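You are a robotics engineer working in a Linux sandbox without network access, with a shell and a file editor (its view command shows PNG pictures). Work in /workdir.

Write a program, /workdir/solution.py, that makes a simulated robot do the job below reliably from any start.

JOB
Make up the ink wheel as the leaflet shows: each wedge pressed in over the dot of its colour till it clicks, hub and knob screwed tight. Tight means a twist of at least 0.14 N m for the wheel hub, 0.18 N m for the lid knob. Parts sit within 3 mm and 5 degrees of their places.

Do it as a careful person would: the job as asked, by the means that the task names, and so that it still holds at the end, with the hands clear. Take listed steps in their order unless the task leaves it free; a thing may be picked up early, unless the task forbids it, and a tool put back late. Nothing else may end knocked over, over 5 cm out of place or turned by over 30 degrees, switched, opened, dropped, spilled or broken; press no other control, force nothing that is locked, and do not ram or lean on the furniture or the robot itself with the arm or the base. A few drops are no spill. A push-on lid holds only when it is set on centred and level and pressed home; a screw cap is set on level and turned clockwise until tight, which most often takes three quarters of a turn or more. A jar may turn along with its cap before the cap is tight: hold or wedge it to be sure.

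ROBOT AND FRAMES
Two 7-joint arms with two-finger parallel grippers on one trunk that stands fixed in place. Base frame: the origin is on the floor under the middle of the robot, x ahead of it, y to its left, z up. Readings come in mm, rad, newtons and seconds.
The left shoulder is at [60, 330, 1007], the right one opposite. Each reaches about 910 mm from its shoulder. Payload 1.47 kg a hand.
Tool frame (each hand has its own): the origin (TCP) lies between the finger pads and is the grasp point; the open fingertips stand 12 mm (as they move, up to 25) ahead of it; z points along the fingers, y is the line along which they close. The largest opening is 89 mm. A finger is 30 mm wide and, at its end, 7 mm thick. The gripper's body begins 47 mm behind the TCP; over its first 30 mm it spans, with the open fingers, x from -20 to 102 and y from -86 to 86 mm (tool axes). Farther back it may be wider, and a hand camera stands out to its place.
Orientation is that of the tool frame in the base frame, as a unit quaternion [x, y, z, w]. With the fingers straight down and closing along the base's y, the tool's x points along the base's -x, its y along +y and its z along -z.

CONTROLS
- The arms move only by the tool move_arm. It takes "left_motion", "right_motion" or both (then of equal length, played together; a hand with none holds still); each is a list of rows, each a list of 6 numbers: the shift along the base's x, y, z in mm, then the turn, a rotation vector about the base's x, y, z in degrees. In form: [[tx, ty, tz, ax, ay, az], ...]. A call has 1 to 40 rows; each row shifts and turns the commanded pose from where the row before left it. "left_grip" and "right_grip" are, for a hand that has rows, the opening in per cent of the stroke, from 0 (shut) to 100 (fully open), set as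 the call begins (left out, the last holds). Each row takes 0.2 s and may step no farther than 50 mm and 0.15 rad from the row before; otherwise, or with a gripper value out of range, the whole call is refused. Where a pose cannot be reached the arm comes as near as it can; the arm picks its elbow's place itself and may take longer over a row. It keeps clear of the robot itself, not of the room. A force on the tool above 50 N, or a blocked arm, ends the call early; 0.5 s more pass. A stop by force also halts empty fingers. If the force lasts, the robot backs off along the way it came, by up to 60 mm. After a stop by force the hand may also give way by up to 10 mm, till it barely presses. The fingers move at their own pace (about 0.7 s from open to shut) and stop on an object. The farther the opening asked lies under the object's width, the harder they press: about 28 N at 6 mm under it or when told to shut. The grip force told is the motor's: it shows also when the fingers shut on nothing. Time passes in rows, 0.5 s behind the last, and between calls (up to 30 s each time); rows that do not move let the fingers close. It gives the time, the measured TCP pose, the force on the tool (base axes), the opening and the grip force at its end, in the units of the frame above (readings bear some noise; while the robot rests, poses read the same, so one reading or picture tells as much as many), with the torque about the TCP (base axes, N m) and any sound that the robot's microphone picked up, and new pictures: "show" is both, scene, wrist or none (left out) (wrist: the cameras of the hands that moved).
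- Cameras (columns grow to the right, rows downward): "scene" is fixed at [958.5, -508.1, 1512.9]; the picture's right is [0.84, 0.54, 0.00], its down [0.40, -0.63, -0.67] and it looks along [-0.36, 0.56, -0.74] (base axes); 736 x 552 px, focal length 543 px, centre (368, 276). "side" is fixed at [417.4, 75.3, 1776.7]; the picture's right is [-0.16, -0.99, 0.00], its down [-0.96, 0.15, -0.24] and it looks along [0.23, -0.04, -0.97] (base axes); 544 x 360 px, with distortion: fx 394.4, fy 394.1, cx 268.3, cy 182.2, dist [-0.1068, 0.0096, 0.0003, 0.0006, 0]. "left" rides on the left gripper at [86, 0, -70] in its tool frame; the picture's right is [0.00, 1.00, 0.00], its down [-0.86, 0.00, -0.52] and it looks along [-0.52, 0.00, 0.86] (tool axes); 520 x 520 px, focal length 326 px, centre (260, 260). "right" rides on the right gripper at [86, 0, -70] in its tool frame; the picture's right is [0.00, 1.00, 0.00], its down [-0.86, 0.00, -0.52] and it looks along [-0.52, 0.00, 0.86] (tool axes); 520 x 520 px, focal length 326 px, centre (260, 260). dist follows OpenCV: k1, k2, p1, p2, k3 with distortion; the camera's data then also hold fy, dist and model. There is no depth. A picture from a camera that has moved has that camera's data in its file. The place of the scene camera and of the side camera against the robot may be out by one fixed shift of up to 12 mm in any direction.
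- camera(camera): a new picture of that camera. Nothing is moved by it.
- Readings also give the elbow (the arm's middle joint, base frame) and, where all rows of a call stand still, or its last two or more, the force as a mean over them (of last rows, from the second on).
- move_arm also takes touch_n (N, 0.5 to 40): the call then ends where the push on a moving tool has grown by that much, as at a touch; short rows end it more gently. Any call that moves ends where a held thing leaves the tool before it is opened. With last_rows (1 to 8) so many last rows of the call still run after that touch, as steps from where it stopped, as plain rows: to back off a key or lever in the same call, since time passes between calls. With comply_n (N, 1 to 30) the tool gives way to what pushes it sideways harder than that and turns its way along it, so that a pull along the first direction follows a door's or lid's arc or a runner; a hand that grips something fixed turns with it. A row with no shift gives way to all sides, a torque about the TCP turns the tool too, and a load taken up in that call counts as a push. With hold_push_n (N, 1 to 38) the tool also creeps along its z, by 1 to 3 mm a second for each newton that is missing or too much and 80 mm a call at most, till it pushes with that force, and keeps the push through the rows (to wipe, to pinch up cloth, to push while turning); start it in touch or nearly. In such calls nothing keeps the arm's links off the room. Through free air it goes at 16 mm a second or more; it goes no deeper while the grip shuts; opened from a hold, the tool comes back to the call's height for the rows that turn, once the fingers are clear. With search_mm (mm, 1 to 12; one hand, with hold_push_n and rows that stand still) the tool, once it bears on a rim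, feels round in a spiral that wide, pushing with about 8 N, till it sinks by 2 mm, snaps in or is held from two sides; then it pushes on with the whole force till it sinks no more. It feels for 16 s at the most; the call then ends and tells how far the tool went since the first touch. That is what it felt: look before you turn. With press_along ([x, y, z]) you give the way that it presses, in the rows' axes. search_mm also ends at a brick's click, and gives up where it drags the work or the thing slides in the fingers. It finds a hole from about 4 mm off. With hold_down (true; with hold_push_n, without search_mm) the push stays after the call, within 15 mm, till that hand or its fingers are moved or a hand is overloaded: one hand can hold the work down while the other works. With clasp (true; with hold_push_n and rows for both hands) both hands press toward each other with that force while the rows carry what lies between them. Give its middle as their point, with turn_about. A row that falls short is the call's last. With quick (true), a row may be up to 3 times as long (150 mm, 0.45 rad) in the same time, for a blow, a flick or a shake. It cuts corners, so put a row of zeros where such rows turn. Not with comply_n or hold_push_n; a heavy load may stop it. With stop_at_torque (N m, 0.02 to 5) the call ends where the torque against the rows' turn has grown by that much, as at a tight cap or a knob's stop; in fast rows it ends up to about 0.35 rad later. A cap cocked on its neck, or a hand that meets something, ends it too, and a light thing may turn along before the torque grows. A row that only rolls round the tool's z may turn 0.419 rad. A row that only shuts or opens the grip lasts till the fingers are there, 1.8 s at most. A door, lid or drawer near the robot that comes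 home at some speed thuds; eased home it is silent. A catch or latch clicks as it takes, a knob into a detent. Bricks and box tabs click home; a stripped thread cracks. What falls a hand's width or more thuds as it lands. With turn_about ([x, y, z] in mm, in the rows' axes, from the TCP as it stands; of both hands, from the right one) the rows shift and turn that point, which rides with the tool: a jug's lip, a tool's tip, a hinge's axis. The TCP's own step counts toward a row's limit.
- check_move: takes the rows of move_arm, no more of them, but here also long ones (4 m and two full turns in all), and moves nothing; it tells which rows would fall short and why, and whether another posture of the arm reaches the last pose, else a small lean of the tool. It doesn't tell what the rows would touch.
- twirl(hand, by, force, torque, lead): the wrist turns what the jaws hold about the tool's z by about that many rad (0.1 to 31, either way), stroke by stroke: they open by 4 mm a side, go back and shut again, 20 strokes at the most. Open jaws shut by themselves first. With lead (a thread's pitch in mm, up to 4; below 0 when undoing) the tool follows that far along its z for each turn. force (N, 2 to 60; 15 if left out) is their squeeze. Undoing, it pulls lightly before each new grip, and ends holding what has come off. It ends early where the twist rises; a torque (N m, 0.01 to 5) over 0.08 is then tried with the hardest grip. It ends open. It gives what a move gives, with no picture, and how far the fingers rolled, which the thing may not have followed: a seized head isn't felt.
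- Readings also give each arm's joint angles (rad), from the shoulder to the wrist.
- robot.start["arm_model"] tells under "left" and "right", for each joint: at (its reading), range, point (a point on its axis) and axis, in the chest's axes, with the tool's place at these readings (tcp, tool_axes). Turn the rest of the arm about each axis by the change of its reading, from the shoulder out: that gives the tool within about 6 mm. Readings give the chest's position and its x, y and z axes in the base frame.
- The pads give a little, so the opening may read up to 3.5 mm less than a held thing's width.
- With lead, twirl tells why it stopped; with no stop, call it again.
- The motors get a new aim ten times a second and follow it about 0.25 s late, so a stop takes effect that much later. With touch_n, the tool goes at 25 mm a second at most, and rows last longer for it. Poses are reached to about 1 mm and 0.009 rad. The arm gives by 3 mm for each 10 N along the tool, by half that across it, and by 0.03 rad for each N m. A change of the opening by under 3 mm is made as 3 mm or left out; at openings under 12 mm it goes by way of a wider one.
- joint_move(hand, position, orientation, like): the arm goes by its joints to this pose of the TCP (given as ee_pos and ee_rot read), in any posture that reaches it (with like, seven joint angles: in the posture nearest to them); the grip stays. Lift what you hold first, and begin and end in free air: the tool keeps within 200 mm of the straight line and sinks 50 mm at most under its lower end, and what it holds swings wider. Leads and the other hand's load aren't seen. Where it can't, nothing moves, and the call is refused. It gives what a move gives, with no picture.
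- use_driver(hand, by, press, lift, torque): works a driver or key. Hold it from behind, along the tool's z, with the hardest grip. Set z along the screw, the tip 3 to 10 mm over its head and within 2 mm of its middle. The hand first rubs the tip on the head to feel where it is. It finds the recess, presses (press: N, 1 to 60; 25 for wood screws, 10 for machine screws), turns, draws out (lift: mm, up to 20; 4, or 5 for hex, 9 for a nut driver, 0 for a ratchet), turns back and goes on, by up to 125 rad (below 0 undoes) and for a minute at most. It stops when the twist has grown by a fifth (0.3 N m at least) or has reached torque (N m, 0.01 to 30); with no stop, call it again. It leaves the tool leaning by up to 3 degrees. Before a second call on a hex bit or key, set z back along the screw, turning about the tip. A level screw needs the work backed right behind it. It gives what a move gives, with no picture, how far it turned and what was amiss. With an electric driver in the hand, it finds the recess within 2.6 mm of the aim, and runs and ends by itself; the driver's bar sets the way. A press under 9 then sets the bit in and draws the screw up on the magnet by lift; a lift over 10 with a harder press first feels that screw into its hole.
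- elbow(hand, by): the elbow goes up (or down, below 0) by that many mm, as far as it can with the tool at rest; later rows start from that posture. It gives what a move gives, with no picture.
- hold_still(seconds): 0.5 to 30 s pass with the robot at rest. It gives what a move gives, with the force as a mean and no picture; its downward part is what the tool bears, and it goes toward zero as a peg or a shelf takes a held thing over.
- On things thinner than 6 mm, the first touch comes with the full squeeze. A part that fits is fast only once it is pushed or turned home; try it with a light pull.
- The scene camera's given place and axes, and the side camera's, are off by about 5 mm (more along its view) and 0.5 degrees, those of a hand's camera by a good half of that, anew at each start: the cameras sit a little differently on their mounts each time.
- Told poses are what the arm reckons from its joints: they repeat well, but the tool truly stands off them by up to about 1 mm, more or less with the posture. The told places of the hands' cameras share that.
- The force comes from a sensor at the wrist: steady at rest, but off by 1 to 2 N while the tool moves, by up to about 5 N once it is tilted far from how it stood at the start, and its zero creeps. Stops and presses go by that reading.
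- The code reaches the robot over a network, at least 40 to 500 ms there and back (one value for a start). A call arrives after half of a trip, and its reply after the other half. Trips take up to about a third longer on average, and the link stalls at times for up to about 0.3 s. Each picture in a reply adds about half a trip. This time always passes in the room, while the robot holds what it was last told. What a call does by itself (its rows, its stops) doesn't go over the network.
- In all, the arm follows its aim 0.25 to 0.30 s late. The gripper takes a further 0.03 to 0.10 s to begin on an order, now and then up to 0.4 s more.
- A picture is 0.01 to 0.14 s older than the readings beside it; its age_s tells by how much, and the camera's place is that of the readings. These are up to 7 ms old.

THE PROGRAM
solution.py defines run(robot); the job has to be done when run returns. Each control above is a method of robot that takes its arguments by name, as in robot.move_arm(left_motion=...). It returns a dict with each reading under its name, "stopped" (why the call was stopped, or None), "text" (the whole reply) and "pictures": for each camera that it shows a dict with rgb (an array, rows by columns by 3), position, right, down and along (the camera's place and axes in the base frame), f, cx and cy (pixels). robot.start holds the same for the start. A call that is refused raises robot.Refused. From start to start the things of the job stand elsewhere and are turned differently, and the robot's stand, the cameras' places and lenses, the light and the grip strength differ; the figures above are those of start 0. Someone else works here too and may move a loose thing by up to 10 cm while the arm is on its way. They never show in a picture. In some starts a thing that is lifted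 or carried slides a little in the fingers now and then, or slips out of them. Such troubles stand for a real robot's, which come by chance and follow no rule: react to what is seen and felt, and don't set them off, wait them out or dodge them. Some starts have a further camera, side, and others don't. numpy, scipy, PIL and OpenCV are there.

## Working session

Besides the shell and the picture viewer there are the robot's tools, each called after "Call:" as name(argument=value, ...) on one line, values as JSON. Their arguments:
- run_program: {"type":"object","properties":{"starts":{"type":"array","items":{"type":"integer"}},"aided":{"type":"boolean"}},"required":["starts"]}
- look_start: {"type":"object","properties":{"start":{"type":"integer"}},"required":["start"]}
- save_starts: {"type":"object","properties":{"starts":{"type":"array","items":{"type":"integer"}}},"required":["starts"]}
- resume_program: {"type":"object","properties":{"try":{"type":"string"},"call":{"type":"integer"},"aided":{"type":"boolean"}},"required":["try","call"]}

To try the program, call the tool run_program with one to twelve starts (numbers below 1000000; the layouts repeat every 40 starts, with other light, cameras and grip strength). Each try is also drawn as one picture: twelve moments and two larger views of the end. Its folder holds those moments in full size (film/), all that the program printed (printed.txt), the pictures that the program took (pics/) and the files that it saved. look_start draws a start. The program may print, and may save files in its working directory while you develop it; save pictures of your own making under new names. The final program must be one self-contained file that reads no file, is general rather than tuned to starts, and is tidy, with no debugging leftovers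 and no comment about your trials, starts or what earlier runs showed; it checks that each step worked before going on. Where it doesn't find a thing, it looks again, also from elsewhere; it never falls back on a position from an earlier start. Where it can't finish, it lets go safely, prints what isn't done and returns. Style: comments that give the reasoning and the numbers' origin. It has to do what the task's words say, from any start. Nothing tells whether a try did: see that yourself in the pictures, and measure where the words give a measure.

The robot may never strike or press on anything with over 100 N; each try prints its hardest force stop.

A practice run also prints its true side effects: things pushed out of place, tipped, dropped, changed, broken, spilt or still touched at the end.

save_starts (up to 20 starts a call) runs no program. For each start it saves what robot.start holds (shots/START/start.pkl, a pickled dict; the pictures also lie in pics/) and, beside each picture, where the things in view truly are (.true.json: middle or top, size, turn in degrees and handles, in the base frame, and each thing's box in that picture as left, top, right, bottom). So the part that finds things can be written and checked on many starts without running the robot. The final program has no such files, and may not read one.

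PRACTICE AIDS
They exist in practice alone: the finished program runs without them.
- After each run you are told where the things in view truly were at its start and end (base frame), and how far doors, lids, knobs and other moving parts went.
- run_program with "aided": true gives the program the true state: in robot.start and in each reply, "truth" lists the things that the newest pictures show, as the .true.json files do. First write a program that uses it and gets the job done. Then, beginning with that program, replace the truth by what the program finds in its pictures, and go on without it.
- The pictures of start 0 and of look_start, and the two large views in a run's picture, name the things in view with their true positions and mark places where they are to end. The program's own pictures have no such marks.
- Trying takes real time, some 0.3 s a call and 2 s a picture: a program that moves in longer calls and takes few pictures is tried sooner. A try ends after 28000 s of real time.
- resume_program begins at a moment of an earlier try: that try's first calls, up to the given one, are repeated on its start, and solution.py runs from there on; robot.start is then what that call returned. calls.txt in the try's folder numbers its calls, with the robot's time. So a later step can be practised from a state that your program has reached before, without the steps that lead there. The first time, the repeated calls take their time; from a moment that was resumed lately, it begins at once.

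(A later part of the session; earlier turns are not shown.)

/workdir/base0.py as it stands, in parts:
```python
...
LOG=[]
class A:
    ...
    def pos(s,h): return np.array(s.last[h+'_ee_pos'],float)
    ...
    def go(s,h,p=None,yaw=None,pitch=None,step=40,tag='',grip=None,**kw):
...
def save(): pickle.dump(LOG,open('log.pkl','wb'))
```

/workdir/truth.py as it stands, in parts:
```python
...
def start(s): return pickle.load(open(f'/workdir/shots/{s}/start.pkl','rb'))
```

```bash
cd /workdir; head -40 runs/008_start1/printed.txt | cut -c1-130
```

```text
 t1.3 left [450.0, 329.9, 1000.1] [0.001, 1.0, -0.001, 0.002] F [-0.1, -0.1, -0.2] T [0.01, 0.0, 0.01] gap 88.9 0.1 
 t5.3 right [613.9, -38.4, 849.3] [0.866, 0.499, -0.001, -0.001] F [-0.5, -0.2, 0.3] T [0.02, -0.06, 0.0] gap 88.9 0.0 
+x
   [-0.3 -1.3  0.3] [0.696, 0.665, -0.284, 1.471, 0.204, 1.037, -0.682]
   [-0.3 -1.2  0.2] [0.696, 0.665, -0.284, 1.471, 0.204, 1.037, -0.682]
   [-0.3 -1.2  0.2] [0.696, 0.665, -0.284, 1.471, 0.204, 1.037, -0.682]
   [ 1.1 -0.9  0.4] [0.695, 0.668, -0.284, 1.463, 0.204, 1.04, -0.682]
   [ 1.1 -0.9  0.2] [0.695, 0.668, -0.284, 1.463, 0.206, 1.04, -0.682]
   [ 1.1 -0.9  0.3] [0.695, 0.668, -0.284, 1.463, 0.206, 1.04, -0.682]
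   [ 1.1 -0.9  0.3] [0.695, 0.668, -0.284, 1.463, 0.206, 1.04, -0.682]
   [ 1.8 -1.4  0.3] [0.691, 0.67, -0.283, 1.459, 0.206, 1.042, -0.684]
-x
   [ 1.7 -1.3  0.2] [0.693, 0.67, -0.283, 1.459, 0.206, 1.042, -0.684]
   [ 0.6 -0.8 -0.2] [0.695, 0.668, -0.283, 1.463, 0.204, 1.04, -0.682]
   [ 0.7 -0.9  0. ] [0.693, 0.668, -0.283, 1.463, 0.204, 1.04, -0.682]
   [ 0.7 -0.9  0. ] [0.693, 0.668, -0.283, 1.463, 0.204, 1.04, -0.682]
   [ 0.7 -0.9  0. ] [0.693, 0.668, -0.283, 1.463, 0.204, 1.04, -0.682]
   [ 0.1 -0.1  0. ] [0.696, 0.667, -0.283, 1.466, 0.204, 1.038, -0.681]
   [-0.7 -0.8  0.2] [0.695, 0.665, -0.283, 1.471, 0.204, 1.037, -0.682]
   [-0.5 -0.5  0.2] [0.695, 0.665, -0.283, 1.47, 0.204, 1.038, -0.682]
-z
   [-0.2 -0.6 -1.1] [0.695, 0.667, -0.283, 1.47, 0.204, 1.035, -0.682]
   [-0.5 -0.8 -2.2] [0.695, 0.668, -0.283, 1.471, 0.204, 1.033, -0.682]
   [-0.4 -0.7 -3.3] [0.695, 0.668, -0.281, 1.473, 0.206, 1.03, -0.682]
   [-0.4 -0.4 -4.4] [0.695, 0.67, -0.281, 1.475, 0.206, 1.028, -0.682]
   [-0.6 -0.5 -5.4] [0.695, 0.672, -0.281, 1.475, 0.206, 1.026, -0.682]
   [-0.6 -0.6 -6.5] [0.695, 0.672, -0.281, 1.477, 0.206, 1.023, -0.682]
   [-0.7 -0.5 -7.4] [0.695, 0.674, -0.279, 1.478, 0.206, 1.021, -0.682]
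   [-0.5 -0.8 -8.5] [0.695, 0.675, -0.279, 1.478, 0.206, 1.019, -0.684]
+x touch
   [-0.5 -0.8 -8.5] [0.695, 0.675, -0.279, 1.478, 0.206, 1.019, -0.682]
   [-0.5 -0.7 -8.5] [0.695, 0.675, -0.279, 1.478, 0.206, 1.019, -0.682]
   [ 0.3 -1.3 -8.6] [0.691, 0.677, -0.279, 1.475, 0.206, 1.019, -0.684]
   [ 0.3 -1.3 -8.5] [0.693, 0.677, -0.279, 1.475, 0.206, 1.019, -0.684]
   [ 0.3 -1.2 -8.5] [0.693, 0.677, -0.279, 1.475, 0.206, 1.019, -0.684]
   [ 1.2 -0.9 -8.5] [0.691, 0.681, -0.279, 1.47, 0.206, 1.023, -0.684]
   [ 1.1 -0.8 -8.4] [0.691, 0.679, -0.279, 1.47, 0.206, 1.023, -0.684]
   [ 1.9 -1.3 -8.3] [0.689, 0.681, -0.279, 1.468, 0.206, 1.023, -0.686]
+x comply
   [ 2.  -1.5 -8.5] [0.689, 0.682, -0.279, 1.468, 0.208, 1.023, -0.686]
```

```bash
cd /workdir; cat base0.py > solution.py; cat >> solution.py <<'E'
def run(robot):
    a=A(robot)
    h='right'
    a.go('left',[450,330,1000])
    def steps(d,turn,n,name,rows=1,**kw):
        o=[]
        for k in range(n):
            r=robot.move_arm(right_motion=[[*d,0,0,turn]]*rows,**kw); a.last=r; LOG.append((name,r)); a.yaw[h]+=turn*rows
            o.append('%.1f,%.1f,%.1f'%tuple(a.pos(h)-[615,-38,850]))
        print(name,' | '.join(o))
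    for yaw in (-90,-135):
        a.go(h,[615,-38,850],yaw)
        steps([.25,0,0],0,16,'+x'); steps([0,.25,0],0,16,'+y')
        steps([0,0,-.25],0,12,'-z')
        steps([0,0,-2],0,6,'-z big',rows=3)
        steps([0,0,2],0,6,'+z big',rows=3)
        steps([0,0,0],3,8,'turn')
        steps([0,0,0],-3,8,'turn')
        for k in range(3):
            steps([7,0,0],0,1,'out');steps([-7,0,0],0,1,'back')
    save()
E
```

```text
(no output)
```

Call:
run_program(starts=[1], aided=true)

```text
start 1: the program ran to its end; ended at 165 s after 159 calls; force stops 0; side effects: none; picture: runs/009_start1/film.png
truly, at the start (base frame, mm): round pad holder middle [615.0, -38.0, 759.0], turned -96.0 degrees; ink wedge middle [551.0, 262.0, 765.0], turned -100.0 degrees; ink wedge middle [638.0, 221.0, 765.0], turned -55.0 degrees; ink wedge middle [541.0, 137.0, 765.0], turned -10.0 degrees; ink wedge middle [648.0, 341.0, 765.0], turned 20.0 degrees; ink wedge middle [626.0, 104.0, 765.0], turned 65.0 degrees; ink wedge middle [541.0, 203.0, 765.0], turned -70.0 degrees; ink wedge middle [630.0, 282.0, 765.0], turned -40.0 degrees; ink wedge middle [555.0, 328.0, 765.0], turned 5.0 degrees; ink wedge middle [619.0, 159.0, 765.0], turned 50.0 degrees; wheel lid middle [613.0, -343.0, 773.0], turned -89.0 degrees; wheel hub middle [656.0, -219.0, 781.0], turned -59.0 degrees; lid knob middle [582.0, -166.0, 764.0], turned 79.0 degrees; ink wedge tray middle [590.0, 230.0, 755.0], turned -95.0 degrees; lid tray middle [612.0, -308.0, 755.0], turned -89.0 degrees
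truly, at the end (base frame, mm): round pad holder middle [615.0, -38.0, 759.0], turned -96.0 degrees; ink wedge middle [551.0, 262.0, 765.0], turned -100.0 degrees; ink wedge middle [638.0, 221.0, 765.0], turned -55.0 degrees; ink wedge middle [541.0, 137.0, 765.0], turned -10.0 degrees; ink wedge middle [648.0, 341.0, 765.0], turned 20.0 degrees; ink wedge middle [626.0, 104.0, 765.0], turned 65.0 degrees; ink wedge middle [541.0, 203.0, 765.0], turned -70.0 degrees; ink wedge middle [630.0, 282.0, 765.0], turned -40.0 degrees; ink wedge middle [555.0, 328.0, 765.0], turned 5.0 degrees; ink wedge middle [619.0, 159.0, 765.0], turned 50.0 degrees; wheel lid middle [613.0, -343.0, 773.0], turned -89.0 degrees; wheel hub middle [656.0, -219.0, 781.0], turned -59.0 degrees; lid knob middle [582.0, -166.0, 764.0], turned 79.0 degrees; ink wedge tray middle [590.0, 230.0, 755.0], turned -95.0 degrees; lid tray middle [612.0, -308.0, 755.0], turned -89.0 degrees; ink wheel leaflet middle [930.0, -45.0, 943.0], turned -90.0 degrees
.3,0.4,0.1 | -0.3,0.4,0.1 | 0.5,0.1,-0.2 | 0.4,0.2,-0.2 | 0.9,0.7,0.2 | 0.8,0.2,0.3 | 0.8,0.2,0.2 | 0.8,0.2,0.2 | 0.8,0.2,0.2 | 2.3,0.5,0.2 | 2.2,0.5,0.0 | 2.2,0.5,0.1 | 2.2,0.5,0.0 | 2.2,0.5,0.0 | 3.0,-0.1,0.2 | 2.9,-0.1,0.1
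+y 3.0,-0.1,0.2 | 3.0,-0.1,0.1 | 3.7,0.7,0.1 | 2.6,1.5,-0.1 | 2.6,1.4,0.0 | 2.6,1.4,0.0 | 2.6,1.4,0.0 | 3.2,2.4,0.3 | 3.2,2.3,0.2 | 3.2,2.4,0.2 | 3.2,2.4,0.2 | 3.2,2.4,0.2 | 3.2,2.4,0.2 | 2.8,3.8,0.0 | 2.9,3.7,0.0 | 2.9,3.7,0.1
-z 2.9,3.7,0.0 | 2.9,3.7,0.0 | 2.9,3.7,-1.0 | 2.8,3.7,-1.0 | 2.8,3.7,-1.0 | 2.8,3.7,-1.0 | 2.8,3.7,-1.0 | 3.1,3.6,-2.0 | 3.1,3.6,-1.9 | 3.1,3.5,-1.9 | 3.1,3.5,-1.9 | 3.1,3.5,-1.9
-z big 3.2,3.9,-8.2 | 3.0,3.8,-14.7 | 3.1,3.0,-20.4 | 2.7,3.1,-26.8 | 3.0,3.3,-32.7 | 3.4,3.5,-38.2
+z big 3.2,3.1,-31.9 | 3.1,3.6,-26.0 | 2.9,3.5,-20.0 | 2.6,3.4,-14.5 | 2.8,3.9,-7.8 | 3.0,3.0,-2.4
turn 3.1,3.0,-2.4 | 3.2,2.9,-2.4 | 3.0,3.3,-2.5 | 2.9,4.1,-2.3 | 3.0,3.7,-2.4 | 3.1,3.7,-2.4 | 2.9,3.9,-2.4 | 3.1,3.7,-2.4
turn 3.0,4.0,-2.2 | 3.1,3.7,-2.2 | 3.2,3.7,-2.1 | 3.1,3.8,-2.2 | 3.1,4.0,-2.2 | 3.2,3.8,-2.1 | 3.4,3.3,-2.4 | 3.4,3.3,-2.5
out 9.5,3.1,-2.2
back 3.1,3.4,-2.1
out 10.3,4.0,-1.9
back 3.1,3.6,-1.8
out 9.6,3.5,-2.0
back 3.3,4.3,-2.5
 t85.8 right [614.8, -38.3, 850.4] [0.925, 0.38, -0.001, -0.001] F [0.0, -0.1, 0.4] T [0.02, 0.0, 0.01] gap 88.9 0.0 
+x 0.1,-0.4,0.2 | 0.1,-0.4,0.3 | 0.8,-1.2,0.3 | 0.7,-1.1,0.4 | 0.7,-1.1,0.4 | 0.7,-1.1,0.4 | 0.7,-1.1,0.4 | 2.4,-0.5,0.3 | 1.7,-0.5,0.4 | 1.7,-0.5,0.3 | 1.7,-0.5,0.4 | 2.7,-1.2,0.4 | 2.6,-1.1,0.3 | 2.6,-1.1,0.4 | 2.6,-1.1,0.3 | 3.0,0.0,0.3
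+y 2.9,0.0,0.4 | 2.9,0.0,0.4 | 2.9,0.0,0.4 | 2.9,-0.1,0.4 | 2.9,0.0,0.4 | 3.4,0.8,0.4 | 3.4,0.8,0.5 | 3.4,0.8,0.5 | 3.4,0.8,0.4 | 3.4,0.8,0.4 | 2.6,1.4,0.3 | 3.2,2.0,0.4 | 3.2,2.0,0.5 | 3.2,1.9,0.5 | 3.2,2.0,0.5 | 3.2,2.0,0.5
-z 3.2,1.9,0.5 | 3.2,2.1,-0.8 | 3.2,2.0,-0.7 | 3.2,2.0,-0.7 | 3.2,2.0,-0.7 | 3.2,2.0,-0.7 | 3.1,2.1,-1.6 | 3.1,2.0,-1.7 | 3.1,2.0,-1.6 | 3.1,2.1,-1.6 | 3.1,2.0,-1.6 | 3.3,2.1,-2.5
-z big 3.2,2.3,-8.0 | 3.0,2.4,-14.3 | 3.2,2.4,-20.7 | 3.1,2.9,-26.4 | 3.1,2.6,-32.0 | 3.2,2.6,-38.6
+z big 3.2,2.9,-31.1 | 3.2,2.9,-25.9 | 2.7,2.1,-20.6 | 3.1,2.4,-14.1 | 3.0,2.4,-7.7 | 2.8,2.2,-2.0
turn 2.6,2.2,-2.4 | 2.6,2.2,-2.4 | 2.8,2.7,-2.6 | 2.8,2.3,-2.4 | 2.7,2.5,-2.5 | 2.6,2.5,-2.6 | 3.8,2.0,-2.7 | 3.2,2.6,-2.8
turn 2.9,2.1,-2.5 | 3.4,3.0,-2.6 | 3.0,2.4,-2.8 | 3.1,2.2,-2.5 | 3.2,2.1,-2.3 | 3.2,2.1,-2.3 | 3.1,2.2,-2.1 | 3.0,2.3,-2.1
out 10.2,2.3,-2.2
back 3.7,2.2,-1.5
out 9.5,2.7,-3.1
back 3.4,2.0,-1.7
out 10.4,2.9,-2.0
back 3.4,2.3,-2.5
```

```bash
cd /workdir; head -18 runs/009_start1/printed.txt | cut -c1-330
```

```text
 t2.0 left [450.6, 329.9, 1000.3] [0.0, 1.0, 0.0, 0.001] F [-0.1, 0.0, -0.1] T [0.0, -0.01, 0.0] gap 88.9 0.1 
 t5.2 right [615.2, -37.7, 850.2] [0.708, 0.706, -0.001, -0.001] F [-0.2, 0.1, 0.6] T [-0.03, -0.04, 0.01] gap 88.9 0.1 
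+x -0.3,0.4,0.1 | -0.3,0.4,0.1 | 0.5,0.1,-0.2 | 0.4,0.2,-0.2 | 0.9,0.7,0.2 | 0.8,0.2,0.3 | 0.8,0.2,0.2 | 0.8,0.2,0.2 | 0.8,0.2,0.2 | 2.3,0.5,0.2 | 2.2,0.5,0.0 | 2.2,0.5,0.1 | 2.2,0.5,0.0 | 2.2,0.5,0.0 | 3.0,-0.1,0.2 | 2.9,-0.1,0.1
+y 3.0,-0.1,0.2 | 3.0,-0.1,0.1 | 3.7,0.7,0.1 | 2.6,1.5,-0.1 | 2.6,1.4,0.0 | 2.6,1.4,0.0 | 2.6,1.4,0.0 | 3.2,2.4,0.3 | 3.2,2.3,0.2 | 3.2,2.4,0.2 | 3.2,2.4,0.2 | 3.2,2.4,0.2 | 3.2,2.4,0.2 | 2.8,3.8,0.0 | 2.9,3.7,0.0 | 2.9,3.7,0.1
-z 2.9,3.7,0.0 | 2.9,3.7,0.0 | 2.9,3.7,-1.0 | 2.8,3.7,-1.0 | 2.8,3.7,-1.0 | 2.8,3.7,-1.0 | 2.8,3.7,-1.0 | 3.1,3.6,-2.0 | 3.1,3.6,-1.9 | 3.1,3.5,-1.9 | 3.1,3.5,-1.9 | 3.1,3.5,-1.9
-z big 3.2,3.9,-8.2 | 3.0,3.8,-14.7 | 3.1,3.0,-20.4 | 2.7,3.1,-26.8 | 3.0,3.3,-32.7 | 3.4,3.5,-38.2
+z big 3.2,3.1,-31.9 | 3.1,3.6,-26.0 | 2.9,3.5,-20.0 | 2.6,3.4,-14.5 | 2.8,3.9,-7.8 | 3.0,3.0,-2.4
turn 3.1,3.0,-2.4 | 3.2,2.9,-2.4 | 3.0,3.3,-2.5 | 2.9,4.1,-2.3 | 3.0,3.7,-2.4 | 3.1,3.7,-2.4 | 2.9,3.9,-2.4 | 3.1,3.7,-2.4
turn 3.0,4.0,-2.2 | 3.1,3.7,-2.2 | 3.2,3.7,-2.1 | 3.1,3.8,-2.2 | 3.1,4.0,-2.2 | 3.2,3.8,-2.1 | 3.4,3.3,-2.4 | 3.4,3.3,-2.5
out 9.5,3.1,-2.2
back 3.1,3.4,-2.1
out 10.3,4.0,-1.9
back 3.1,3.6,-1.8
out 9.6,3.5,-2.0
back 3.3,4.3,-2.5
 t85.8 right [614.8, -38.3, 850.4] [0.925, 0.38, -0.001, -0.001] F [0.0, -0.1, 0.4] T [0.02, 0.0, 0.01] gap 88.9 0.0 
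+x 0.1,-0.4,0.2 | 0.1,-0.4,0.3 | 0.8,-1.2,0.3 | 0.7,-1.1,0.4 | 0.7,-1.1,0.4 | 0.7,-1.1,0.4 | 0.7,-1.1,0.4 | 2.4,-0.5,0.3 | 1.7,-0.5,0.4 | 1.7,-0.5,0.3 | 1.7,-0.5,0.4 | 2.7,-1.2,0.4 | 2.6,-1.1,0.3 | 2.6,-1.1,0.4 | 2.6,-1.1,0.3 | 3.0,0.0,0.3
+y 2.9,0.0,0.4 | 2.9,0.0,0.4 | 2.9,0.0,0.4 | 2.9,-0.1,0.4 | 2.9,0.0,0.4 | 3.4,0.8,0.4 | 3.4,0.8,0.5 | 3.4,0.8,0.5 | 3.4,0.8,0.4 | 3.4,0.8,0.4 | 2.6,1.4,0.3 | 3.2,2.0,0.4 | 3.2,2.0,0.5 | 3.2,1.9,0.5 | 3.2,2.0,0.5 | 3.2,2.0,0.5
```

```bash
cd /workdir; mkdir -p src
cat > src/a_geom.py <<'E'
import cv2
import numpy as np
from scipy.optimize import least_squares, linear_sum_assignment
from scipy.spatial.transform import Rotation

TABLE = 750.0
TRAY = 755.0


def heading(angle):
    """The level unit vector(s) at this many degrees from +x."""
    a = np.radians(angle)
    return np.stack([np.cos(a), np.sin(a), 0 * a], -1)


def bearing(v):
    return float(np.degrees(np.arctan2(v[1], v[0])))


def wrap(angle):
    return (angle + 180) % 360 - 180


def frame(place=(0, 0, 0), yaw=0.0, turn=None):
    """A pose as a 4 x 4 matrix, from a place and either a yaw or a Rotation."""
    pose = np.eye(4)
    pose[:3, :3] = (Rotation.from_euler("z", yaw, degrees=True) if turn is None else turn).as_matrix()
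    pose[:3, 3] = place
    return pose


def carry(pose, points):
    return np.asarray(points, float) @ pose[:3, :3].T + pose[:3, 3]


def nudged(pose, step):
    """The pose after a shift (mm) and a turn (degrees) about its own axes."""
    return pose @ frame(step[:3], turn=Rotation.from_rotvec(step[3:], degrees=True))


def apart(a, b):
    """The level distance between two places."""
    return float(np.hypot(a[0] - b[0], a[1] - b[1]))


def above(place, z):
    return np.array([place[0], place[1], z], float)


def tilt_of(pose):
    return float(np.degrees(np.arccos(np.clip(pose[2, 2], -1, 1))))

E
cat > src/d_hand.py <<'E'
DOWN = Rotation.from_quat([0, 1, 0, 0])
OPEN = 88.9


def tip_length(gap):
    """How far the fingertips stand ahead of the TCP; measured by touching the table."""
    return float(np.interp(gap, [0, 24, 38, 46, 60, OPEN], [24.6, 25.7, 24.7, 23.8, 21.4, 12.6]))


def attitude(yaw, lean=(0, 0, 0)):
    """Fingers down with the camera looking toward yaw, then leant by a rotation vector."""
    return Rotation.from_rotvec(lean, degrees=True) * Rotation.from_euler("z", yaw, degrees=True) * DOWN


class Hand:
    def __init__(self, robot, side):
        self.robot, self.side = robot, side
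        self.sign = 1 if side == "left" else -1
        self.shoulder = np.add(robot.start["chest position"], robot.start["arm_model"][side]["point"][0])
        self.reply = robot.start
        self.mount = np.zeros(6)
        self.yaw = self.azimuth(self.place) + self.sign * (np.degrees(self.read("joint angles")[6]) + 180)
        self.resync()

    def read(self, name):
        return self.reply[f"{self.side}_{name}"]

    @property
    def place(self):
        return np.array(self.read("ee_pos"), float)

    @property
    def pose(self):
        return frame(self.place, turn=Rotation.from_quat(self.read("ee_rot")))

    @property
    def gap(self):
        return self.read("finger_gap")

    def resync(self):
        pose = self.pose
        self.aim = self.place
        axis = np.cross([0, 0, -1], pose[:3, 2])
        self.lean = np.degrees(np.arcsin(np.linalg.norm(axis))) * axis / max(np.linalg.norm(axis), 1e-9)
        upright = Rotation.from_rotvec(-self.lean, degrees=True).apply(-pose[:3, 0])
        self.yaw += wrap(bearing(upright) - self.yaw)

    def azimuth(self, place):
        return bearing(np.asarray(place)[:2] - self.shoulder[:2])

    def roll(self, place, yaw):
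        return (self.sign * (yaw - self.azimuth(place))) % 360

    def yaw_at(self, place, roll):
        return self.azimuth(place) + self.sign * roll

    def outward(self, place, angle):
        return angle * heading(self.azimuth(place) - 90)

    def slack(self, place, lean=(0, 0, 0)):
        along = Rotation.from_rotvec(lean, degrees=True).apply([0, 0, -1])
        v = np.asarray(place) - 247 * along - self.shoulder
        ahead = v @ along
        return 649 - np.hypot(ahead, np.linalg.norm(v - ahead * along) - 76)

    def lean_for(self, place, spare=10):
        for angle in range(0, 46):
            if self.slack(place, self.outward(place, angle)) >= spare:
                break
        return self.outward(place, angle)

    def move(self, place=None, yaw=None, lean=None, gap=None, pace=40.0, **options):
        place = self.aim if place is None else np.array(place, float)
        lean = self.lean if lean is None else np.array(lean, float)
        yaw = self.yaw if yaw is None else self.yaw_at(place, self.roll(place, yaw))
        swing = abs(yaw - self.yaw) + np.linalg.norm(lean - self.lean)
        count = int(max(1, np.ceil(np.linalg.norm(place - self.aim) / pace), np.ceil(swing / 8)))
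        turns = [attitude(self.yaw + s * (yaw - self.yaw), self.lean + s * (lean - self.lean))
                 for s in np.linspace(0, 1, count + 1)]
        rows = [np.r_[(place - self.aim) / count, (b * a.inv()).as_rotvec(degrees=True)].tolist()
                for a, b in zip(turns, turns[1:])]
        if gap is not None:
            options[self.side + "_grip"] = float(np.clip(100 * gap / OPEN, 0, 100))
        for first in range(0, count, 40):
            self.reply = self.robot.move_arm(**{self.side + "_motion": rows[first:first + 40]}, **options)
            if self.reply["stopped"]:
                break
        self.aim, self.yaw, self.lean = place, yaw, lean
        if self.reply["stopped"] or np.linalg.norm(self.place - place) > 3:
            print('resync',self.side,place,self.place,self.reply['stopped'])
            self.resync()
            return False
        return True

E
cat src/a_geom.py src/d_hand.py > solution.py; cat >> solution.py <<'E'
import pickle
def run(robot):
    L,R=Hand(robot,'left'),Hand(robot,'right'); LOG=[]; TR={}
    def snap(h,tag):
        r=robot.camera(camera=h.side); LOG.append((tag,h.side,r['pictures'][h.side],h.pose,h.gap,r.get('truth'))); return r.get('truth')
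    def over(h,p,z,roll,past=45):
        yaw=h.yaw_at(p,roll); q=above(p,z)+past*heading(yaw)
        while h.slack(q)<10: q=q-5*heading(h.azimuth(q))
        h.move(q,yaw,(0,0,0))
    T=[]
    L.move([600,270,1000],180,[0,-15,0]); T+=snap(L,'survey')
    L.move([420,420,1000],180,[0,0,0])
    R.move([600,-280,1000],180,[0,-15,0]); T+=snap(R,'survey')
    R.move([600,-30,1000],180,[0,-15,0]); T+=snap(R,'survey')
    g=lambda n:[t['centre'] for t in T if t['name']==n]
    H=g('round pad holder')[0]
    for roll,z in((180,880),(300,850),(60,850)):
        over(R,H,z,roll,20); snap(R,'holder')
    for n,z in (('wheel hub',860),('wheel lid',860),('lid knob',840)):
        if g(n):
            R.move(above(R.aim,880)); over(R,g(n)[0],z,150); snap(R,n)
    R.move([420,-420,1000],180,[0,0,0])
    W=g('ink wedge')
    for k,roll in((0,180),(2,90),(4,270),(len(W)-1,180)):
        over(L,W[k],840,roll); snap(L,'wedge')
    over(L,H,870,180,20); snap(L,'holder')
    pickle.dump(LOG,open('log.pkl','wb'))
E
```

```text
(no output)
```

Call:
run_program(starts=[3,8,11,13,17,24,26,27,29,32], aided=true)

```text
start 3: the program ran to its end; ended at 60 s after 33 calls; force stops 0; side effects: none; picture: runs/010_start3/film.png
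truly, at the start (base frame, mm): round pad holder middle [732.0, -63.0, 759.0], turned -155.0 degrees; ink wedge middle [663.0, 269.0, 765.0], turned -94.0 degrees; ink wedge middle [755.0, 237.0, 765.0], turned -49.0 degrees; ink wedge middle [667.0, 144.0, 765.0], turned -4.0 degrees; ink wedge middle [751.0, 358.0, 765.0], turned 26.0 degrees; ink wedge middle [754.0, 120.0, 765.0], turned 71.0 degrees; ink wedge middle [660.0, 210.0, 765.0], turned -64.0 degrees; ink wedge middle [741.0, 297.0, 765.0], turned -34.0 degrees; ink wedge middle [660.0, 336.0, 765.0], turned 11.0 degrees; ink wedge middle [742.0, 174.0, 765.0], turned 56.0 degrees; wheel lid middle [649.0, -381.0, 773.0], turned -94.0 degrees; wheel hub middle [679.0, -225.0, 781.0], turned -46.0 degrees; lid knob middle [616.0, -233.0, 764.0], turned -94.0 degrees; lid tray middle [651.0, -346.0, 755.0], turned -94.0 degrees
truly, at the end (base frame, mm): round pad holder middle [732.0, -63.0, 759.0], turned -155.0 degrees; ink wedge middle [663.0, 269.0, 765.0], turned -94.0 degrees; ink wedge middle [755.0, 237.0, 765.0], turned -49.0 degrees; ink wedge middle [667.0, 144.0, 765.0], turned -4.0 degrees; ink wedge middle [751.0, 358.0, 765.0], turned 26.0 degrees; ink wedge middle [754.0, 120.0, 765.0], turned 71.0 degrees; ink wedge middle [660.0, 210.0, 765.0], turned -64.0 degrees; ink wedge middle [741.0, 297.0, 765.0], turned -34.0 degrees; ink wedge middle [660.0, 336.0, 765.0], turned 11.0 degrees; ink wedge middle [742.0, 174.0, 765.0], turned 56.0 degrees; wheel lid middle [649.0, -381.0, 773.0], turned -94.0 degrees; wheel hub middle [679.0, -225.0, 781.0], turned -46.0 degrees; lid knob middle [616.0, -233.0, 764.0], turned -94.0 degrees; ink wedge tray middle [706.0, 242.0, 755.0],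 turned -89.0 degrees; ink wheel leaflet middle [980.0, -45.0, 943.0], turned -90.0 degrees; lid tray middle [651.0, -346.0, 755.0], turned -94.0 degrees

start 8: the program ran to its end; ended at 58 s after 33 calls; force stops 0; side effects: none; picture: runs/010_start8/film.png
truly, at the start (base frame, mm): round pad holder middle [674.0, -56.0, 759.0], turned 0.0 degrees; ink wedge middle [562.0, 272.0, 765.0], turned -85.0 degrees; ink wedge middle [657.0, 255.0, 765.0], turned -40.0 degrees; ink wedge middle [584.0, 115.0, 765.0], turned -74.0 degrees; ink wedge middle [635.0, 374.0, 765.0], turned 35.0 degrees; ink wedge middle [675.0, 139.0, 765.0], turned 80.0 degrees; ink wedge middle [567.0, 213.0, 765.0], turned -55.0 degrees; ink wedge middle [634.0, 312.0, 765.0], turned -25.0 degrees; ink wedge middle [528.0, 331.0, 765.0], turned -173.0 degrees; ink wedge middle [654.0, 191.0, 765.0], turned 65.0 degrees; wheel lid middle [596.0, -394.0, 773.0], turned -91.0 degrees; wheel hub middle [641.0, -250.0, 781.0], turned -91.0 degrees; lid knob middle [565.0, -222.0, 764.0], turned 177.0 degrees; ink wedge tray middle [608.0, 252.0, 755.0], turned -80.0 degrees; lid tray middle [597.0, -359.0, 755.0], turned -91.0 degrees
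truly, at the end (base frame, mm): round pad holder middle [674.0, -56.0, 759.0], turned 0.0 degrees; ink wedge middle [562.0, 272.0, 765.0], turned -85.0 degrees; ink wedge middle [657.0, 255.0, 765.0], turned -40.0 degrees; ink wedge middle [584.0, 115.0, 765.0], turned -74.0 degrees; ink wedge middle [635.0, 374.0, 765.0], turned 35.0 degrees; ink wedge middle [675.0, 139.0, 765.0], turned 80.0 degrees; ink wedge middle [567.0, 213.0, 765.0], turned -55.0 degrees; ink wedge middle [634.0, 312.0, 765.0], turned -25.0 degrees; ink wedge middle [528.0, 331.0, 765.0], turned -173.0 degrees; ink wedge middle [654.0, 191.0, 765.0], turned 65.0 degrees; wheel lid middle [596.0, -394.0, 773.0], turned -91.0 degrees; wheel hub middle [641.0, -250.0, 781.0], turned -91.0 degrees; lid knob middle [565.0, -222.0, 764.0], turned 177.0 degrees; ink wheel leaflet middle [930.0, -45.0, 943.0], turned -90.0 degrees; lid tray middle [597.0, -359.0, 755.0], turned -91.0 degrees; ink wedge tray middle [608.0, 252.0, 755.0], turned -80.0 degrees
resync right [690.1903901  -67.74185967 880.        ] [691.7 -69.9 877.4] None
resync right [ 605.46227111 -277.60561221  860.        ] [ 605.2 -276.   862.6] None

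start 11: the program ran to its end; ended at 60 s after 33 calls; force stops 0; side effects: none; picture: runs/010_start11/film.png
truly, at the start (base frame, mm): round pad holder middle [731.0, -104.0, 759.0], turned 106.0 degrees; ink wedge middle [676.0, 243.0, 765.0], turned -98.0 degrees; ink wedge middle [765.0, 205.0, 765.0], turned -53.0 degrees; ink wedge middle [677.0, 71.0, 765.0], turned 139.0 degrees; ink wedge middle [770.0, 327.0, 765.0], turned 22.0 degrees; ink wedge middle [747.0, 67.0, 765.0], turned -26.0 degrees; ink wedge middle [660.0, 157.0, 765.0], turned 139.0 degrees; ink wedge middle [755.0, 266.0, 765.0], turned -38.0 degrees; ink wedge middle [678.0, 310.0, 765.0], turned 7.0 degrees; ink wedge middle [749.0, 144.0, 765.0], turned 52.0 degrees; wheel lid middle [682.0, -463.0, 773.0], turned 158.0 degrees; wheel hub middle [744.0, -271.0, 781.0], turned -88.0 degrees; lid knob middle [691.0, -312.0, 764.0], turned 67.0 degrees; lid tray middle [706.0, -382.0, 755.0], turned -88.0 degrees
truly, at the end (base frame, mm): round pad holder middle [731.0, -104.0, 759.0], turned 106.0 degrees; ink wedge middle [676.0, 243.0, 765.0], turned -98.0 degrees; ink wedge middle [765.0, 205.0, 765.0], turned -53.0 degrees; ink wedge middle [677.0, 71.0, 765.0], turned 139.0 degrees; ink wedge middle [770.0, 327.0, 765.0], turned 22.0 degrees; ink wedge middle [747.0, 67.0, 765.0], turned -26.0 degrees; ink wedge middle [660.0, 157.0, 765.0], turned 139.0 degrees; ink wedge middle [755.0, 266.0, 765.0], turned -38.0 degrees; ink wedge middle [678.0, 310.0, 765.0], turned 7.0 degrees; ink wedge middle [749.0, 144.0, 765.0], turned 52.0 degrees; wheel lid middle [682.0, -463.0, 773.0], turned 158.0 degrees; wheel hub middle [744.0, -271.0, 781.0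], turned -88.0 degrees; lid knob middle [691.0, -312.0, 764.0], turned 67.0 degrees; ink wedge tray middle [717.0, 213.0, 755.0], turned -93.0 degrees; lid tray middle [706.0, -382.0, 755.0], turned -88.0 degrees; ink wheel leaflet middle [1074.0, -92.0, 943.0], turned -89.0 degrees

start 13: the program ran to its end; ended at 63 s after 33 calls; force stops 0; side effects: none; picture: runs/010_start13/film.png
truly, at the start (base frame, mm): round pad holder middle [738.0, 74.0, 759.0], turned 11.0 degrees; ink wedge middle [658.0, 375.0, 765.0], turned -87.0 degrees; ink wedge middle [753.0, 355.0, 765.0], turned -42.0 degrees; ink wedge middle [686.0, 216.0, 765.0], turned -95.0 degrees; ink wedge middle [734.0, 475.0, 765.0], turned 33.0 degrees; ink wedge middle [767.0, 238.0, 765.0], turned 78.0 degrees; ink wedge middle [662.0, 315.0, 765.0], turned -57.0 degrees; ink wedge middle [731.0, 412.0, 765.0], turned -27.0 degrees; ink wedge middle [662.0, 480.0, 765.0], turned -108.0 degrees; ink wedge middle [748.0, 291.0, 765.0], turned 63.0 degrees; wheel lid middle [684.0, -271.0, 773.0], turned -66.0 degrees; wheel hub middle [718.0, -67.0, 781.0], turned -20.0 degrees; lid knob middle [626.0, -120.0, 764.0], turned 149.0 degrees; lid tray middle [704.0, -195.0, 755.0], turned -89.0 degrees
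truly, at the end (base frame, mm): round pad holder middle [738.0, 74.0, 759.0], turned 11.0 degrees; ink wedge middle [658.0, 375.0, 765.0], turned -87.0 degrees; ink wedge middle [753.0, 355.0, 765.0], turned -42.0 degrees; ink wedge middle [686.0, 216.0, 765.0], turned -95.0 degrees; ink wedge middle [734.0, 475.0, 765.0], turned 33.0 degrees; ink wedge middle [767.0, 238.0, 765.0], turned 78.0 degrees; ink wedge middle [662.0, 315.0, 765.0], turned -57.0 degrees; ink wedge middle [731.0, 412.0, 765.0], turned -27.0 degrees; ink wedge middle [662.0, 480.0, 765.0], turned -108.0 degrees; ink wedge middle [748.0, 291.0, 765.0], turned 63.0 degrees; wheel lid middle [684.0, -271.0, 773.0], turned -66.0 degrees; wheel hub middle [718.0, -67.0, 781.0], turned -20.0 degrees; lid knob middle [626.0, -120.0, 764.0], turned 149.0 degrees; ink wedge tray middle [704.0, 353.0, 755.0], turned -82.0 degrees; lid tray middle [704.0, -195.0, 755.0], turned -89.0 degrees; ink wheel leaflet middle [1030.0, 55.0, 943.0], turned -90.0 degrees

start 17: the program ran to its end; ended at 71 s after 33 calls; force stops 0; side effects: none; picture: runs/010_start17/film.png
truly, at the start (base frame, mm): round pad holder middle [735.0, -17.0, 759.0], turned 24.0 degrees; ink wedge middle [677.0, 362.0, 765.0], turned -98.0 degrees; ink wedge middle [765.0, 323.0, 765.0], turned -54.0 degrees; ink wedge middle [662.0, 217.0, 765.0], turned -106.0 degrees; ink wedge middle [772.0, 444.0, 765.0], turned 21.0 degrees; ink wedge middle [756.0, 206.0, 765.0], turned 66.0 degrees; ink wedge middle [637.0, 281.0, 765.0], turned 177.0 degrees; ink wedge middle [756.0, 384.0, 765.0], turned -39.0 degrees; ink wedge middle [669.0, 445.0, 765.0], turned -105.0 degrees; ink wedge middle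 [748.0, 262.0, 765.0], turned 51.0 degrees; wheel lid middle [683.0, -365.0, 773.0], turned 18.0 degrees; wheel hub middle [746.0, -194.0, 781.0], turned -93.0 degrees; lid knob middle [686.0, -204.0, 764.0], turned 157.0 degrees; lid tray middle [698.0, -301.0, 755.0], turned -93.0 degrees
truly, at the end (base frame, mm): round pad holder middle [735.0, -17.0, 759.0], turned 24.0 degrees; ink wedge middle [677.0, 362.0, 765.0], turned -98.0 degrees; ink wedge middle [765.0, 323.0, 765.0], turned -54.0 degrees; ink wedge middle [662.0, 217.0, 765.0], turned -106.0 degrees; ink wedge middle [772.0, 444.0, 765.0], turned 21.0 degrees; ink wedge middle [756.0, 206.0, 765.0], turned 66.0 degrees; ink wedge middle [637.0, 281.0, 765.0], turned 177.0 degrees; ink wedge middle [756.0, 384.0, 765.0], turned -39.0 degrees; ink wedge middle [669.0, 445.0, 765.0], turned -105.0 degrees; ink wedge middle [748.0, 262.0, 765.0], turned 51.0 degrees; wheel lid middle [683.0, -365.0, 773.0], turned 18.0 degrees; wheel hub middle [746.0, -194.0, 781.0], turned -93.0 degrees; lid knob middle [686.0, -204.0, 764.0], turned 157.0 degrees; lid tray middle [698.0, -301.0, 755.0], turned -93.0 degrees; ink wheel leaflet middle [1030.0, 5.0, 943.0], turned -90.0 degrees; ink wedge tray middle [717.0, 332.0, 755.0], turned -94.0 degrees

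start 24: the program ran to its end; ended at 59 s after 33 calls; force stops 0; side effects: none; picture: runs/010_start24/film.png
truly, at the start (base frame, mm): round pad holder middle [551.0, 76.0, 759.0], turned -100.0 degrees; ink wedge middle [483.0, 404.0, 765.0], turned 9.0 degrees; ink wedge middle [611.0, 378.0, 765.0], turned -38.0 degrees; ink wedge middle [541.0, 238.0, 765.0], turned 12.0 degrees; ink wedge middle [585.0, 496.0, 765.0], turned 37.0 degrees; ink wedge middle [633.0, 262.0, 765.0], turned 82.0 degrees; ink wedge middle [522.0, 333.0, 765.0], turned -53.0 degrees; ink wedge middle [586.0, 434.0, 765.0], turned -23.0 degrees; ink wedge middle [487.0, 492.0, 765.0], turned -15.0 degrees; ink wedge middle [610.0, 314.0, 765.0], turned 67.0 degrees; wheel lid middle [555.0, -303.0, 773.0], turned 37.0 degrees; wheel hub middle [564.0, -104.0, 781.0], turned -170.0 degrees; lid knob middle [464.0, -117.0, 764.0], turned -105.0 degrees; ink wedge tray middle [562.0, 373.0, 755.0], turned -78.0 degrees; lid tray middle [537.0, -235.0, 755.0], turned -96.0 degrees; invoice middle [805.0, -175.0, 750.0], its own corners [[696.0, -107.0, 750.0], [704.0, -255.0, 750.0], [914.0, -244.0, 750.0], [906.0, -96.0, 750.0]], 100% lying open
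truly, at the end (base frame, mm): round pad holder middle [551.0, 76.0, 759.0], turned -100.0 degrees; ink wedge middle [483.0, 404.0, 765.0], turned 9.0 degrees; ink wedge middle [611.0, 378.0, 765.0], turned -38.0 degrees; ink wedge middle [541.0, 238.0, 765.0], turned 12.0 degrees; ink wedge middle [585.0, 496.0, 765.0], turned 37.0 degrees; ink wedge middle [633.0, 262.0, 765.0], turned 82.0 degrees; ink wedge middle [522.0, 333.0, 765.0], turned -53.0 degrees; ink wedge middle [586.0, 434.0, 765.0], turned -23.0 degrees; ink wedge middle [487.0, 492.0, 765.0], turned -15.0 degrees; ink wedge middle [610.0, 314.0, 765.0], turned 67.0 degrees; wheel lid middle [555.0, -303.0, 773.0], turned 37.0 degrees; wheel hub middle [525.0, -182.0, 781.0], turned -161.0 degrees; lid knob middle [464.0, -117.0, 764.0], turned -105.0 degrees; ink wedge tray middle [562.0, 373.0, 755.0], turned -78.0 degrees; lid tray middle [537.0, -235.0, 755.0], turned -96.0 degrees; ink wheel leaflet middle [880.0, 55.0, 943.0], turned -90.0 degrees

start 26: the program ran to its end; ended at 59 s after 33 calls; force stops 0; side effects: none; picture: runs/010_start26/film.png
truly, at the start (base frame, mm): round pad holder middle [619.0, 3.0, 759.0], turned -13.0 degrees; ink wedge middle [489.0, 307.0, 765.0], turned -156.0 degrees; ink wedge middle [604.0, 290.0, 765.0], turned -38.0 degrees; ink wedge middle [441.0, 108.0, 760.0], turned 132.0 degrees; ink wedge middle [578.0, 408.0, 765.0], turned 37.0 degrees; ink wedge middle [626.0, 175.0, 765.0], turned 82.0 degrees; ink wedge middle [516.0, 245.0, 765.0], turned -53.0 degrees; ink wedge middle [579.0, 346.0, 765.0], turned -23.0 degrees; ink wedge middle [449.0, 368.0, 765.0], turned 135.0 degrees; ink wedge middle [604.0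, 226.0, 765.0], turned 67.0 degrees; wheel lid middle [582.0, -388.0, 773.0], turned 171.0 degrees; wheel hub middle [549.0, -176.0, 781.0], turned -80.0 degrees; lid knob middle [515.0, -249.0, 764.0], turned 101.0 degrees; lid tray middle [555.0, -303.0, 755.0], turned -84.0 degrees; ink wedge tray middle [555.0, 285.0, 755.0], turned -78.0 degrees
truly, at the end (base frame, mm): round pad holder middle [619.0, 3.0, 759.0], turned -13.0 degrees; ink wedge middle [489.0, 307.0, 765.0], turned -156.0 degrees; ink wedge middle [604.0, 290.0, 765.0], turned -38.0 degrees; ink wedge middle [441.0, 108.0, 760.0], turned 132.0 degrees; ink wedge middle [578.0, 408.0, 765.0], turned 37.0 degrees; ink wedge middle [626.0, 175.0, 765.0], turned 82.0 degrees; ink wedge middle [516.0, 245.0, 765.0], turned -53.0 degrees; ink wedge middle [579.0, 346.0, 765.0], turned -23.0 degrees; ink wedge middle [449.0, 368.0, 765.0], turned 135.0 degrees; ink wedge middle [604.0, 226.0, 765.0], turned 67.0 degrees; wheel lid middle [582.0, -388.0, 773.0], turned 171.0 degrees; wheel hub middle [549.0, -176.0, 781.0], turned -80.0 degrees; lid knob middle [515.0, -249.0, 764.0], turned 101.0 degrees; ink wheel leaflet middle [880.0, 5.0, 943.0], turned -90.0 degrees; ink wedge tray middle [555.0, 285.0, 755.0], turned -78.0 degrees; lid tray middle [555.0, -303.0, 755.0], turned -84.0 degrees

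start 27: the program ran to its end; ended at 66 s after 33 calls; force stops 0; side effects: none; picture: runs/010_start27/film.png
truly, at the start (base frame, mm): round pad holder middle [656.0, -45.0, 759.0], turned -72.0 degrees; ink wedge middle [640.0, 311.0, 765.0], turned -91.0 degrees; ink wedge middle [733.0, 284.0, 765.0], turned -46.0 degrees; ink wedge middle [637.0, 152.0, 765.0], turned -45.0 degrees; ink wedge middle [723.0, 405.0, 765.0], turned 29.0 degrees; ink wedge middle [641.0, 464.0, 760.0], turned -123.0 degrees; ink wedge middle [617.0, 235.0, 765.0], turned -94.0 degrees; ink wedge middle [715.0, 344.0, 765.0], turned -31.0 degrees; ink wedge middle [633.0, 378.0, 765.0], turned 14.0 degrees; ink wedge middle [764.0, 163.0, 765.0], turned 129.0 degrees; wheel lid middle [615.0, -388.0, 773.0], turned -55.0 degrees; wheel hub middle [655.0, -209.0, 781.0], turned -71.0 degrees; lid knob middle [561.0, -202.0, 764.0], turned 177.0 degrees; ink wedge tray middle [684.0, 286.0, 755.0], turned -86.0 degrees; lid tray middle [630.0, -346.0, 755.0], turned -89.0 degrees
truly, at the end (base frame, mm): round pad holder middle [656.0, -45.0, 759.0], turned -72.0 degrees; ink wedge middle [640.0, 311.0, 765.0], turned -91.0 degrees; ink wedge middle [733.0, 284.0, 765.0], turned -46.0 degrees; ink wedge middle [637.0, 152.0, 765.0], turned -45.0 degrees; ink wedge middle [723.0, 405.0, 765.0], turned 29.0 degrees; ink wedge middle [641.0, 464.0, 760.0], turned -123.0 degrees; ink wedge middle [617.0, 235.0, 765.0], turned -94.0 degrees; ink wedge middle [715.0, 344.0, 765.0], turned -31.0 degrees; ink wedge middle [633.0, 378.0, 765.0], turned 14.0 degrees; ink wedge middle [764.0, 163.0, 765.0], turned 129.0 degrees; wheel lid middle [615.0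, -388.0, 773.0], turned -55.0 degrees; wheel hub middle [584.0, -264.0, 781.0], turned -63.0 degrees; lid knob middle [561.0, -202.0, 764.0], turned 177.0 degrees; ink wheel leaflet middle [953.0, -38.0, 943.0], turned -89.0 degrees; lid tray middle [630.0, -346.0, 755.0], turned -89.0 degrees; ink wedge tray middle [684.0, 286.0, 755.0], turned -86.0 degrees

start 29: the program ran to its end; ended at 62 s after 33 calls; force stops 0; side effects: none; picture: runs/010_start29/film.png
truly, at the start (base frame, mm): round pad holder middle [699.0, -3.0, 759.0], turned 86.0 degrees; ink wedge middle [644.0, 308.0, 765.0], turned -93.0 degrees; ink wedge middle [737.0, 279.0, 765.0], turned -48.0 degrees; ink wedge middle [618.0, 179.0, 765.0], turned 28.0 degrees; ink wedge middle [706.0, 421.0, 765.0], turned 115.0 degrees; ink wedge middle [739.0, 162.0, 765.0], turned 72.0 degrees; ink wedge middle [617.0, 240.0, 765.0], turned -89.0 degrees; ink wedge middle [721.0, 339.0, 765.0], turned -33.0 degrees; ink wedge middle [618.0, 409.0, 765.0], turned -65.0 degrees; ink wedge middle [726.0, 216.0, 765.0], turned 57.0 degrees; wheel lid middle [707.0, -318.0, 773.0], turned 99.0 degrees; wheel hub middle [738.0, -163.0, 781.0], turned -30.0 degrees; lid knob middle [584.0, -258.0, 759.0], turned 112.0 degrees; ink wedge tray middle [688.0, 282.0, 755.0], turned -88.0 degrees; lid tray middle [713.0, -293.0, 755.0], turned -87.0 degrees
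truly, at the end (base frame, mm): round pad holder middle [699.0, -3.0, 759.0], turned 86.0 degrees; ink wedge middle [644.0, 308.0, 765.0], turned -93.0 degrees; ink wedge middle [737.0, 279.0, 765.0], turned -48.0 degrees; ink wedge middle [618.0, 179.0, 765.0], turned 28.0 degrees; ink wedge middle [706.0, 421.0, 765.0], turned 115.0 degrees; ink wedge middle [739.0, 162.0, 765.0], turned 72.0 degrees; ink wedge middle [617.0, 240.0, 765.0], turned -89.0 degrees; ink wedge middle [721.0, 339.0, 765.0], turned -33.0 degrees; ink wedge middle [618.0, 409.0, 765.0], turned -65.0 degrees; ink wedge middle [726.0, 216.0, 765.0], turned 57.0 degrees; wheel lid middle [707.0, -318.0, 773.0], turned 99.0 degrees; wheel hub middle [738.0, -163.0, 781.0], turned -30.0 degrees; lid knob middle [584.0, -258.0, 759.0], turned 112.0 degrees; ink wedge tray middle [688.0, 282.0, 755.0], turned -88.0 degrees; ink wheel leaflet middle [989.0, 9.0, 943.0], turned -89.0 degrees; lid tray middle [713.0, -293.0, 755.0], turned -87.0 degrees
resync right [ 705.53776903 -194.16413901  880.        ] [ 705.8 -196.9  881.5] None
resync left [681.26558169   6.24610227 870.        ] [683.7   8.9 869.7] None

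start 32: the program ran to its end; ended at 73 s after 33 calls; force stops 0; side effects: none; picture: runs/010_start32/film.png
truly, at the start (base frame, mm): round pad holder middle [649.0, -60.0, 759.0], turned -107.0 degrees; ink wedge middle [574.0, 246.0, 765.0], turned -79.0 degrees; ink wedge middle [671.0, 239.0, 765.0], turned -34.0 degrees; ink wedge middle [610.0, 126.0, 765.0], turned 11.0 degrees; ink wedge middle [724.0, 404.0, 760.0], turned 24.0 degrees; ink wedge middle [701.0, 125.0, 765.0], turned 86.0 degrees; ink wedge middle [586.0, 188.0, 765.0], turned -49.0 degrees; ink wedge middle [641.0, 293.0, 765.0], turned -19.0 degrees; ink wedge middle [556.0, 355.0, 765.0], turned 124.0 degrees; ink wedge middle [675.0, 175.0, 765.0], turned 71.0 degrees; wheel lid middle [601.0, -425.0, 773.0], turned -13.0 degrees; wheel hub middle [659.0, -272.0, 781.0], turned -3.0 degrees; lid knob middle [517.0, -262.0, 764.0], turned 31.0 degrees; ink wedge tray middle [622.0, 231.0, 755.0], turned -74.0 degrees; lid tray middle [592.0, -346.0, 755.0], turned -88.0 degrees
truly, at the end (base frame, mm): round pad holder middle [649.0, -60.0, 759.0], turned -107.0 degrees; ink wedge middle [574.0, 246.0, 765.0], turned -79.0 degrees; ink wedge middle [671.0, 239.0, 765.0], turned -34.0 degrees; ink wedge middle [610.0, 126.0, 765.0], turned 11.0 degrees; ink wedge middle [724.0, 404.0, 760.0], turned 24.0 degrees; ink wedge middle [701.0, 125.0, 765.0], turned 86.0 degrees; ink wedge middle [586.0, 188.0, 765.0], turned -49.0 degrees; ink wedge middle [641.0, 293.0, 765.0], turned -19.0 degrees; ink wedge middle [556.0, 355.0, 765.0], turned 124.0 degrees; ink wedge middle [675.0, 175.0, 765.0], turned 71.0 degrees; wheel lid middle [601.0, -425.0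, 773.0], turned -13.0 degrees; wheel hub middle [659.0, -272.0, 781.0], turned -3.0 degrees; lid knob middle [517.0, -262.0, 764.0], turned 31.0 degrees; ink wheel leaflet middle [930.0, -45.0, 943.0], turned -90.0 degrees; ink wedge tray middle [622.0, 231.0, 755.0], turned -74.0 degrees; lid tray middle [592.0, -346.0, 755.0], turned -88.0 degrees
resync left [529.58754383 253.24801609 840.        ] [531.1 255.8 838.9] None
```

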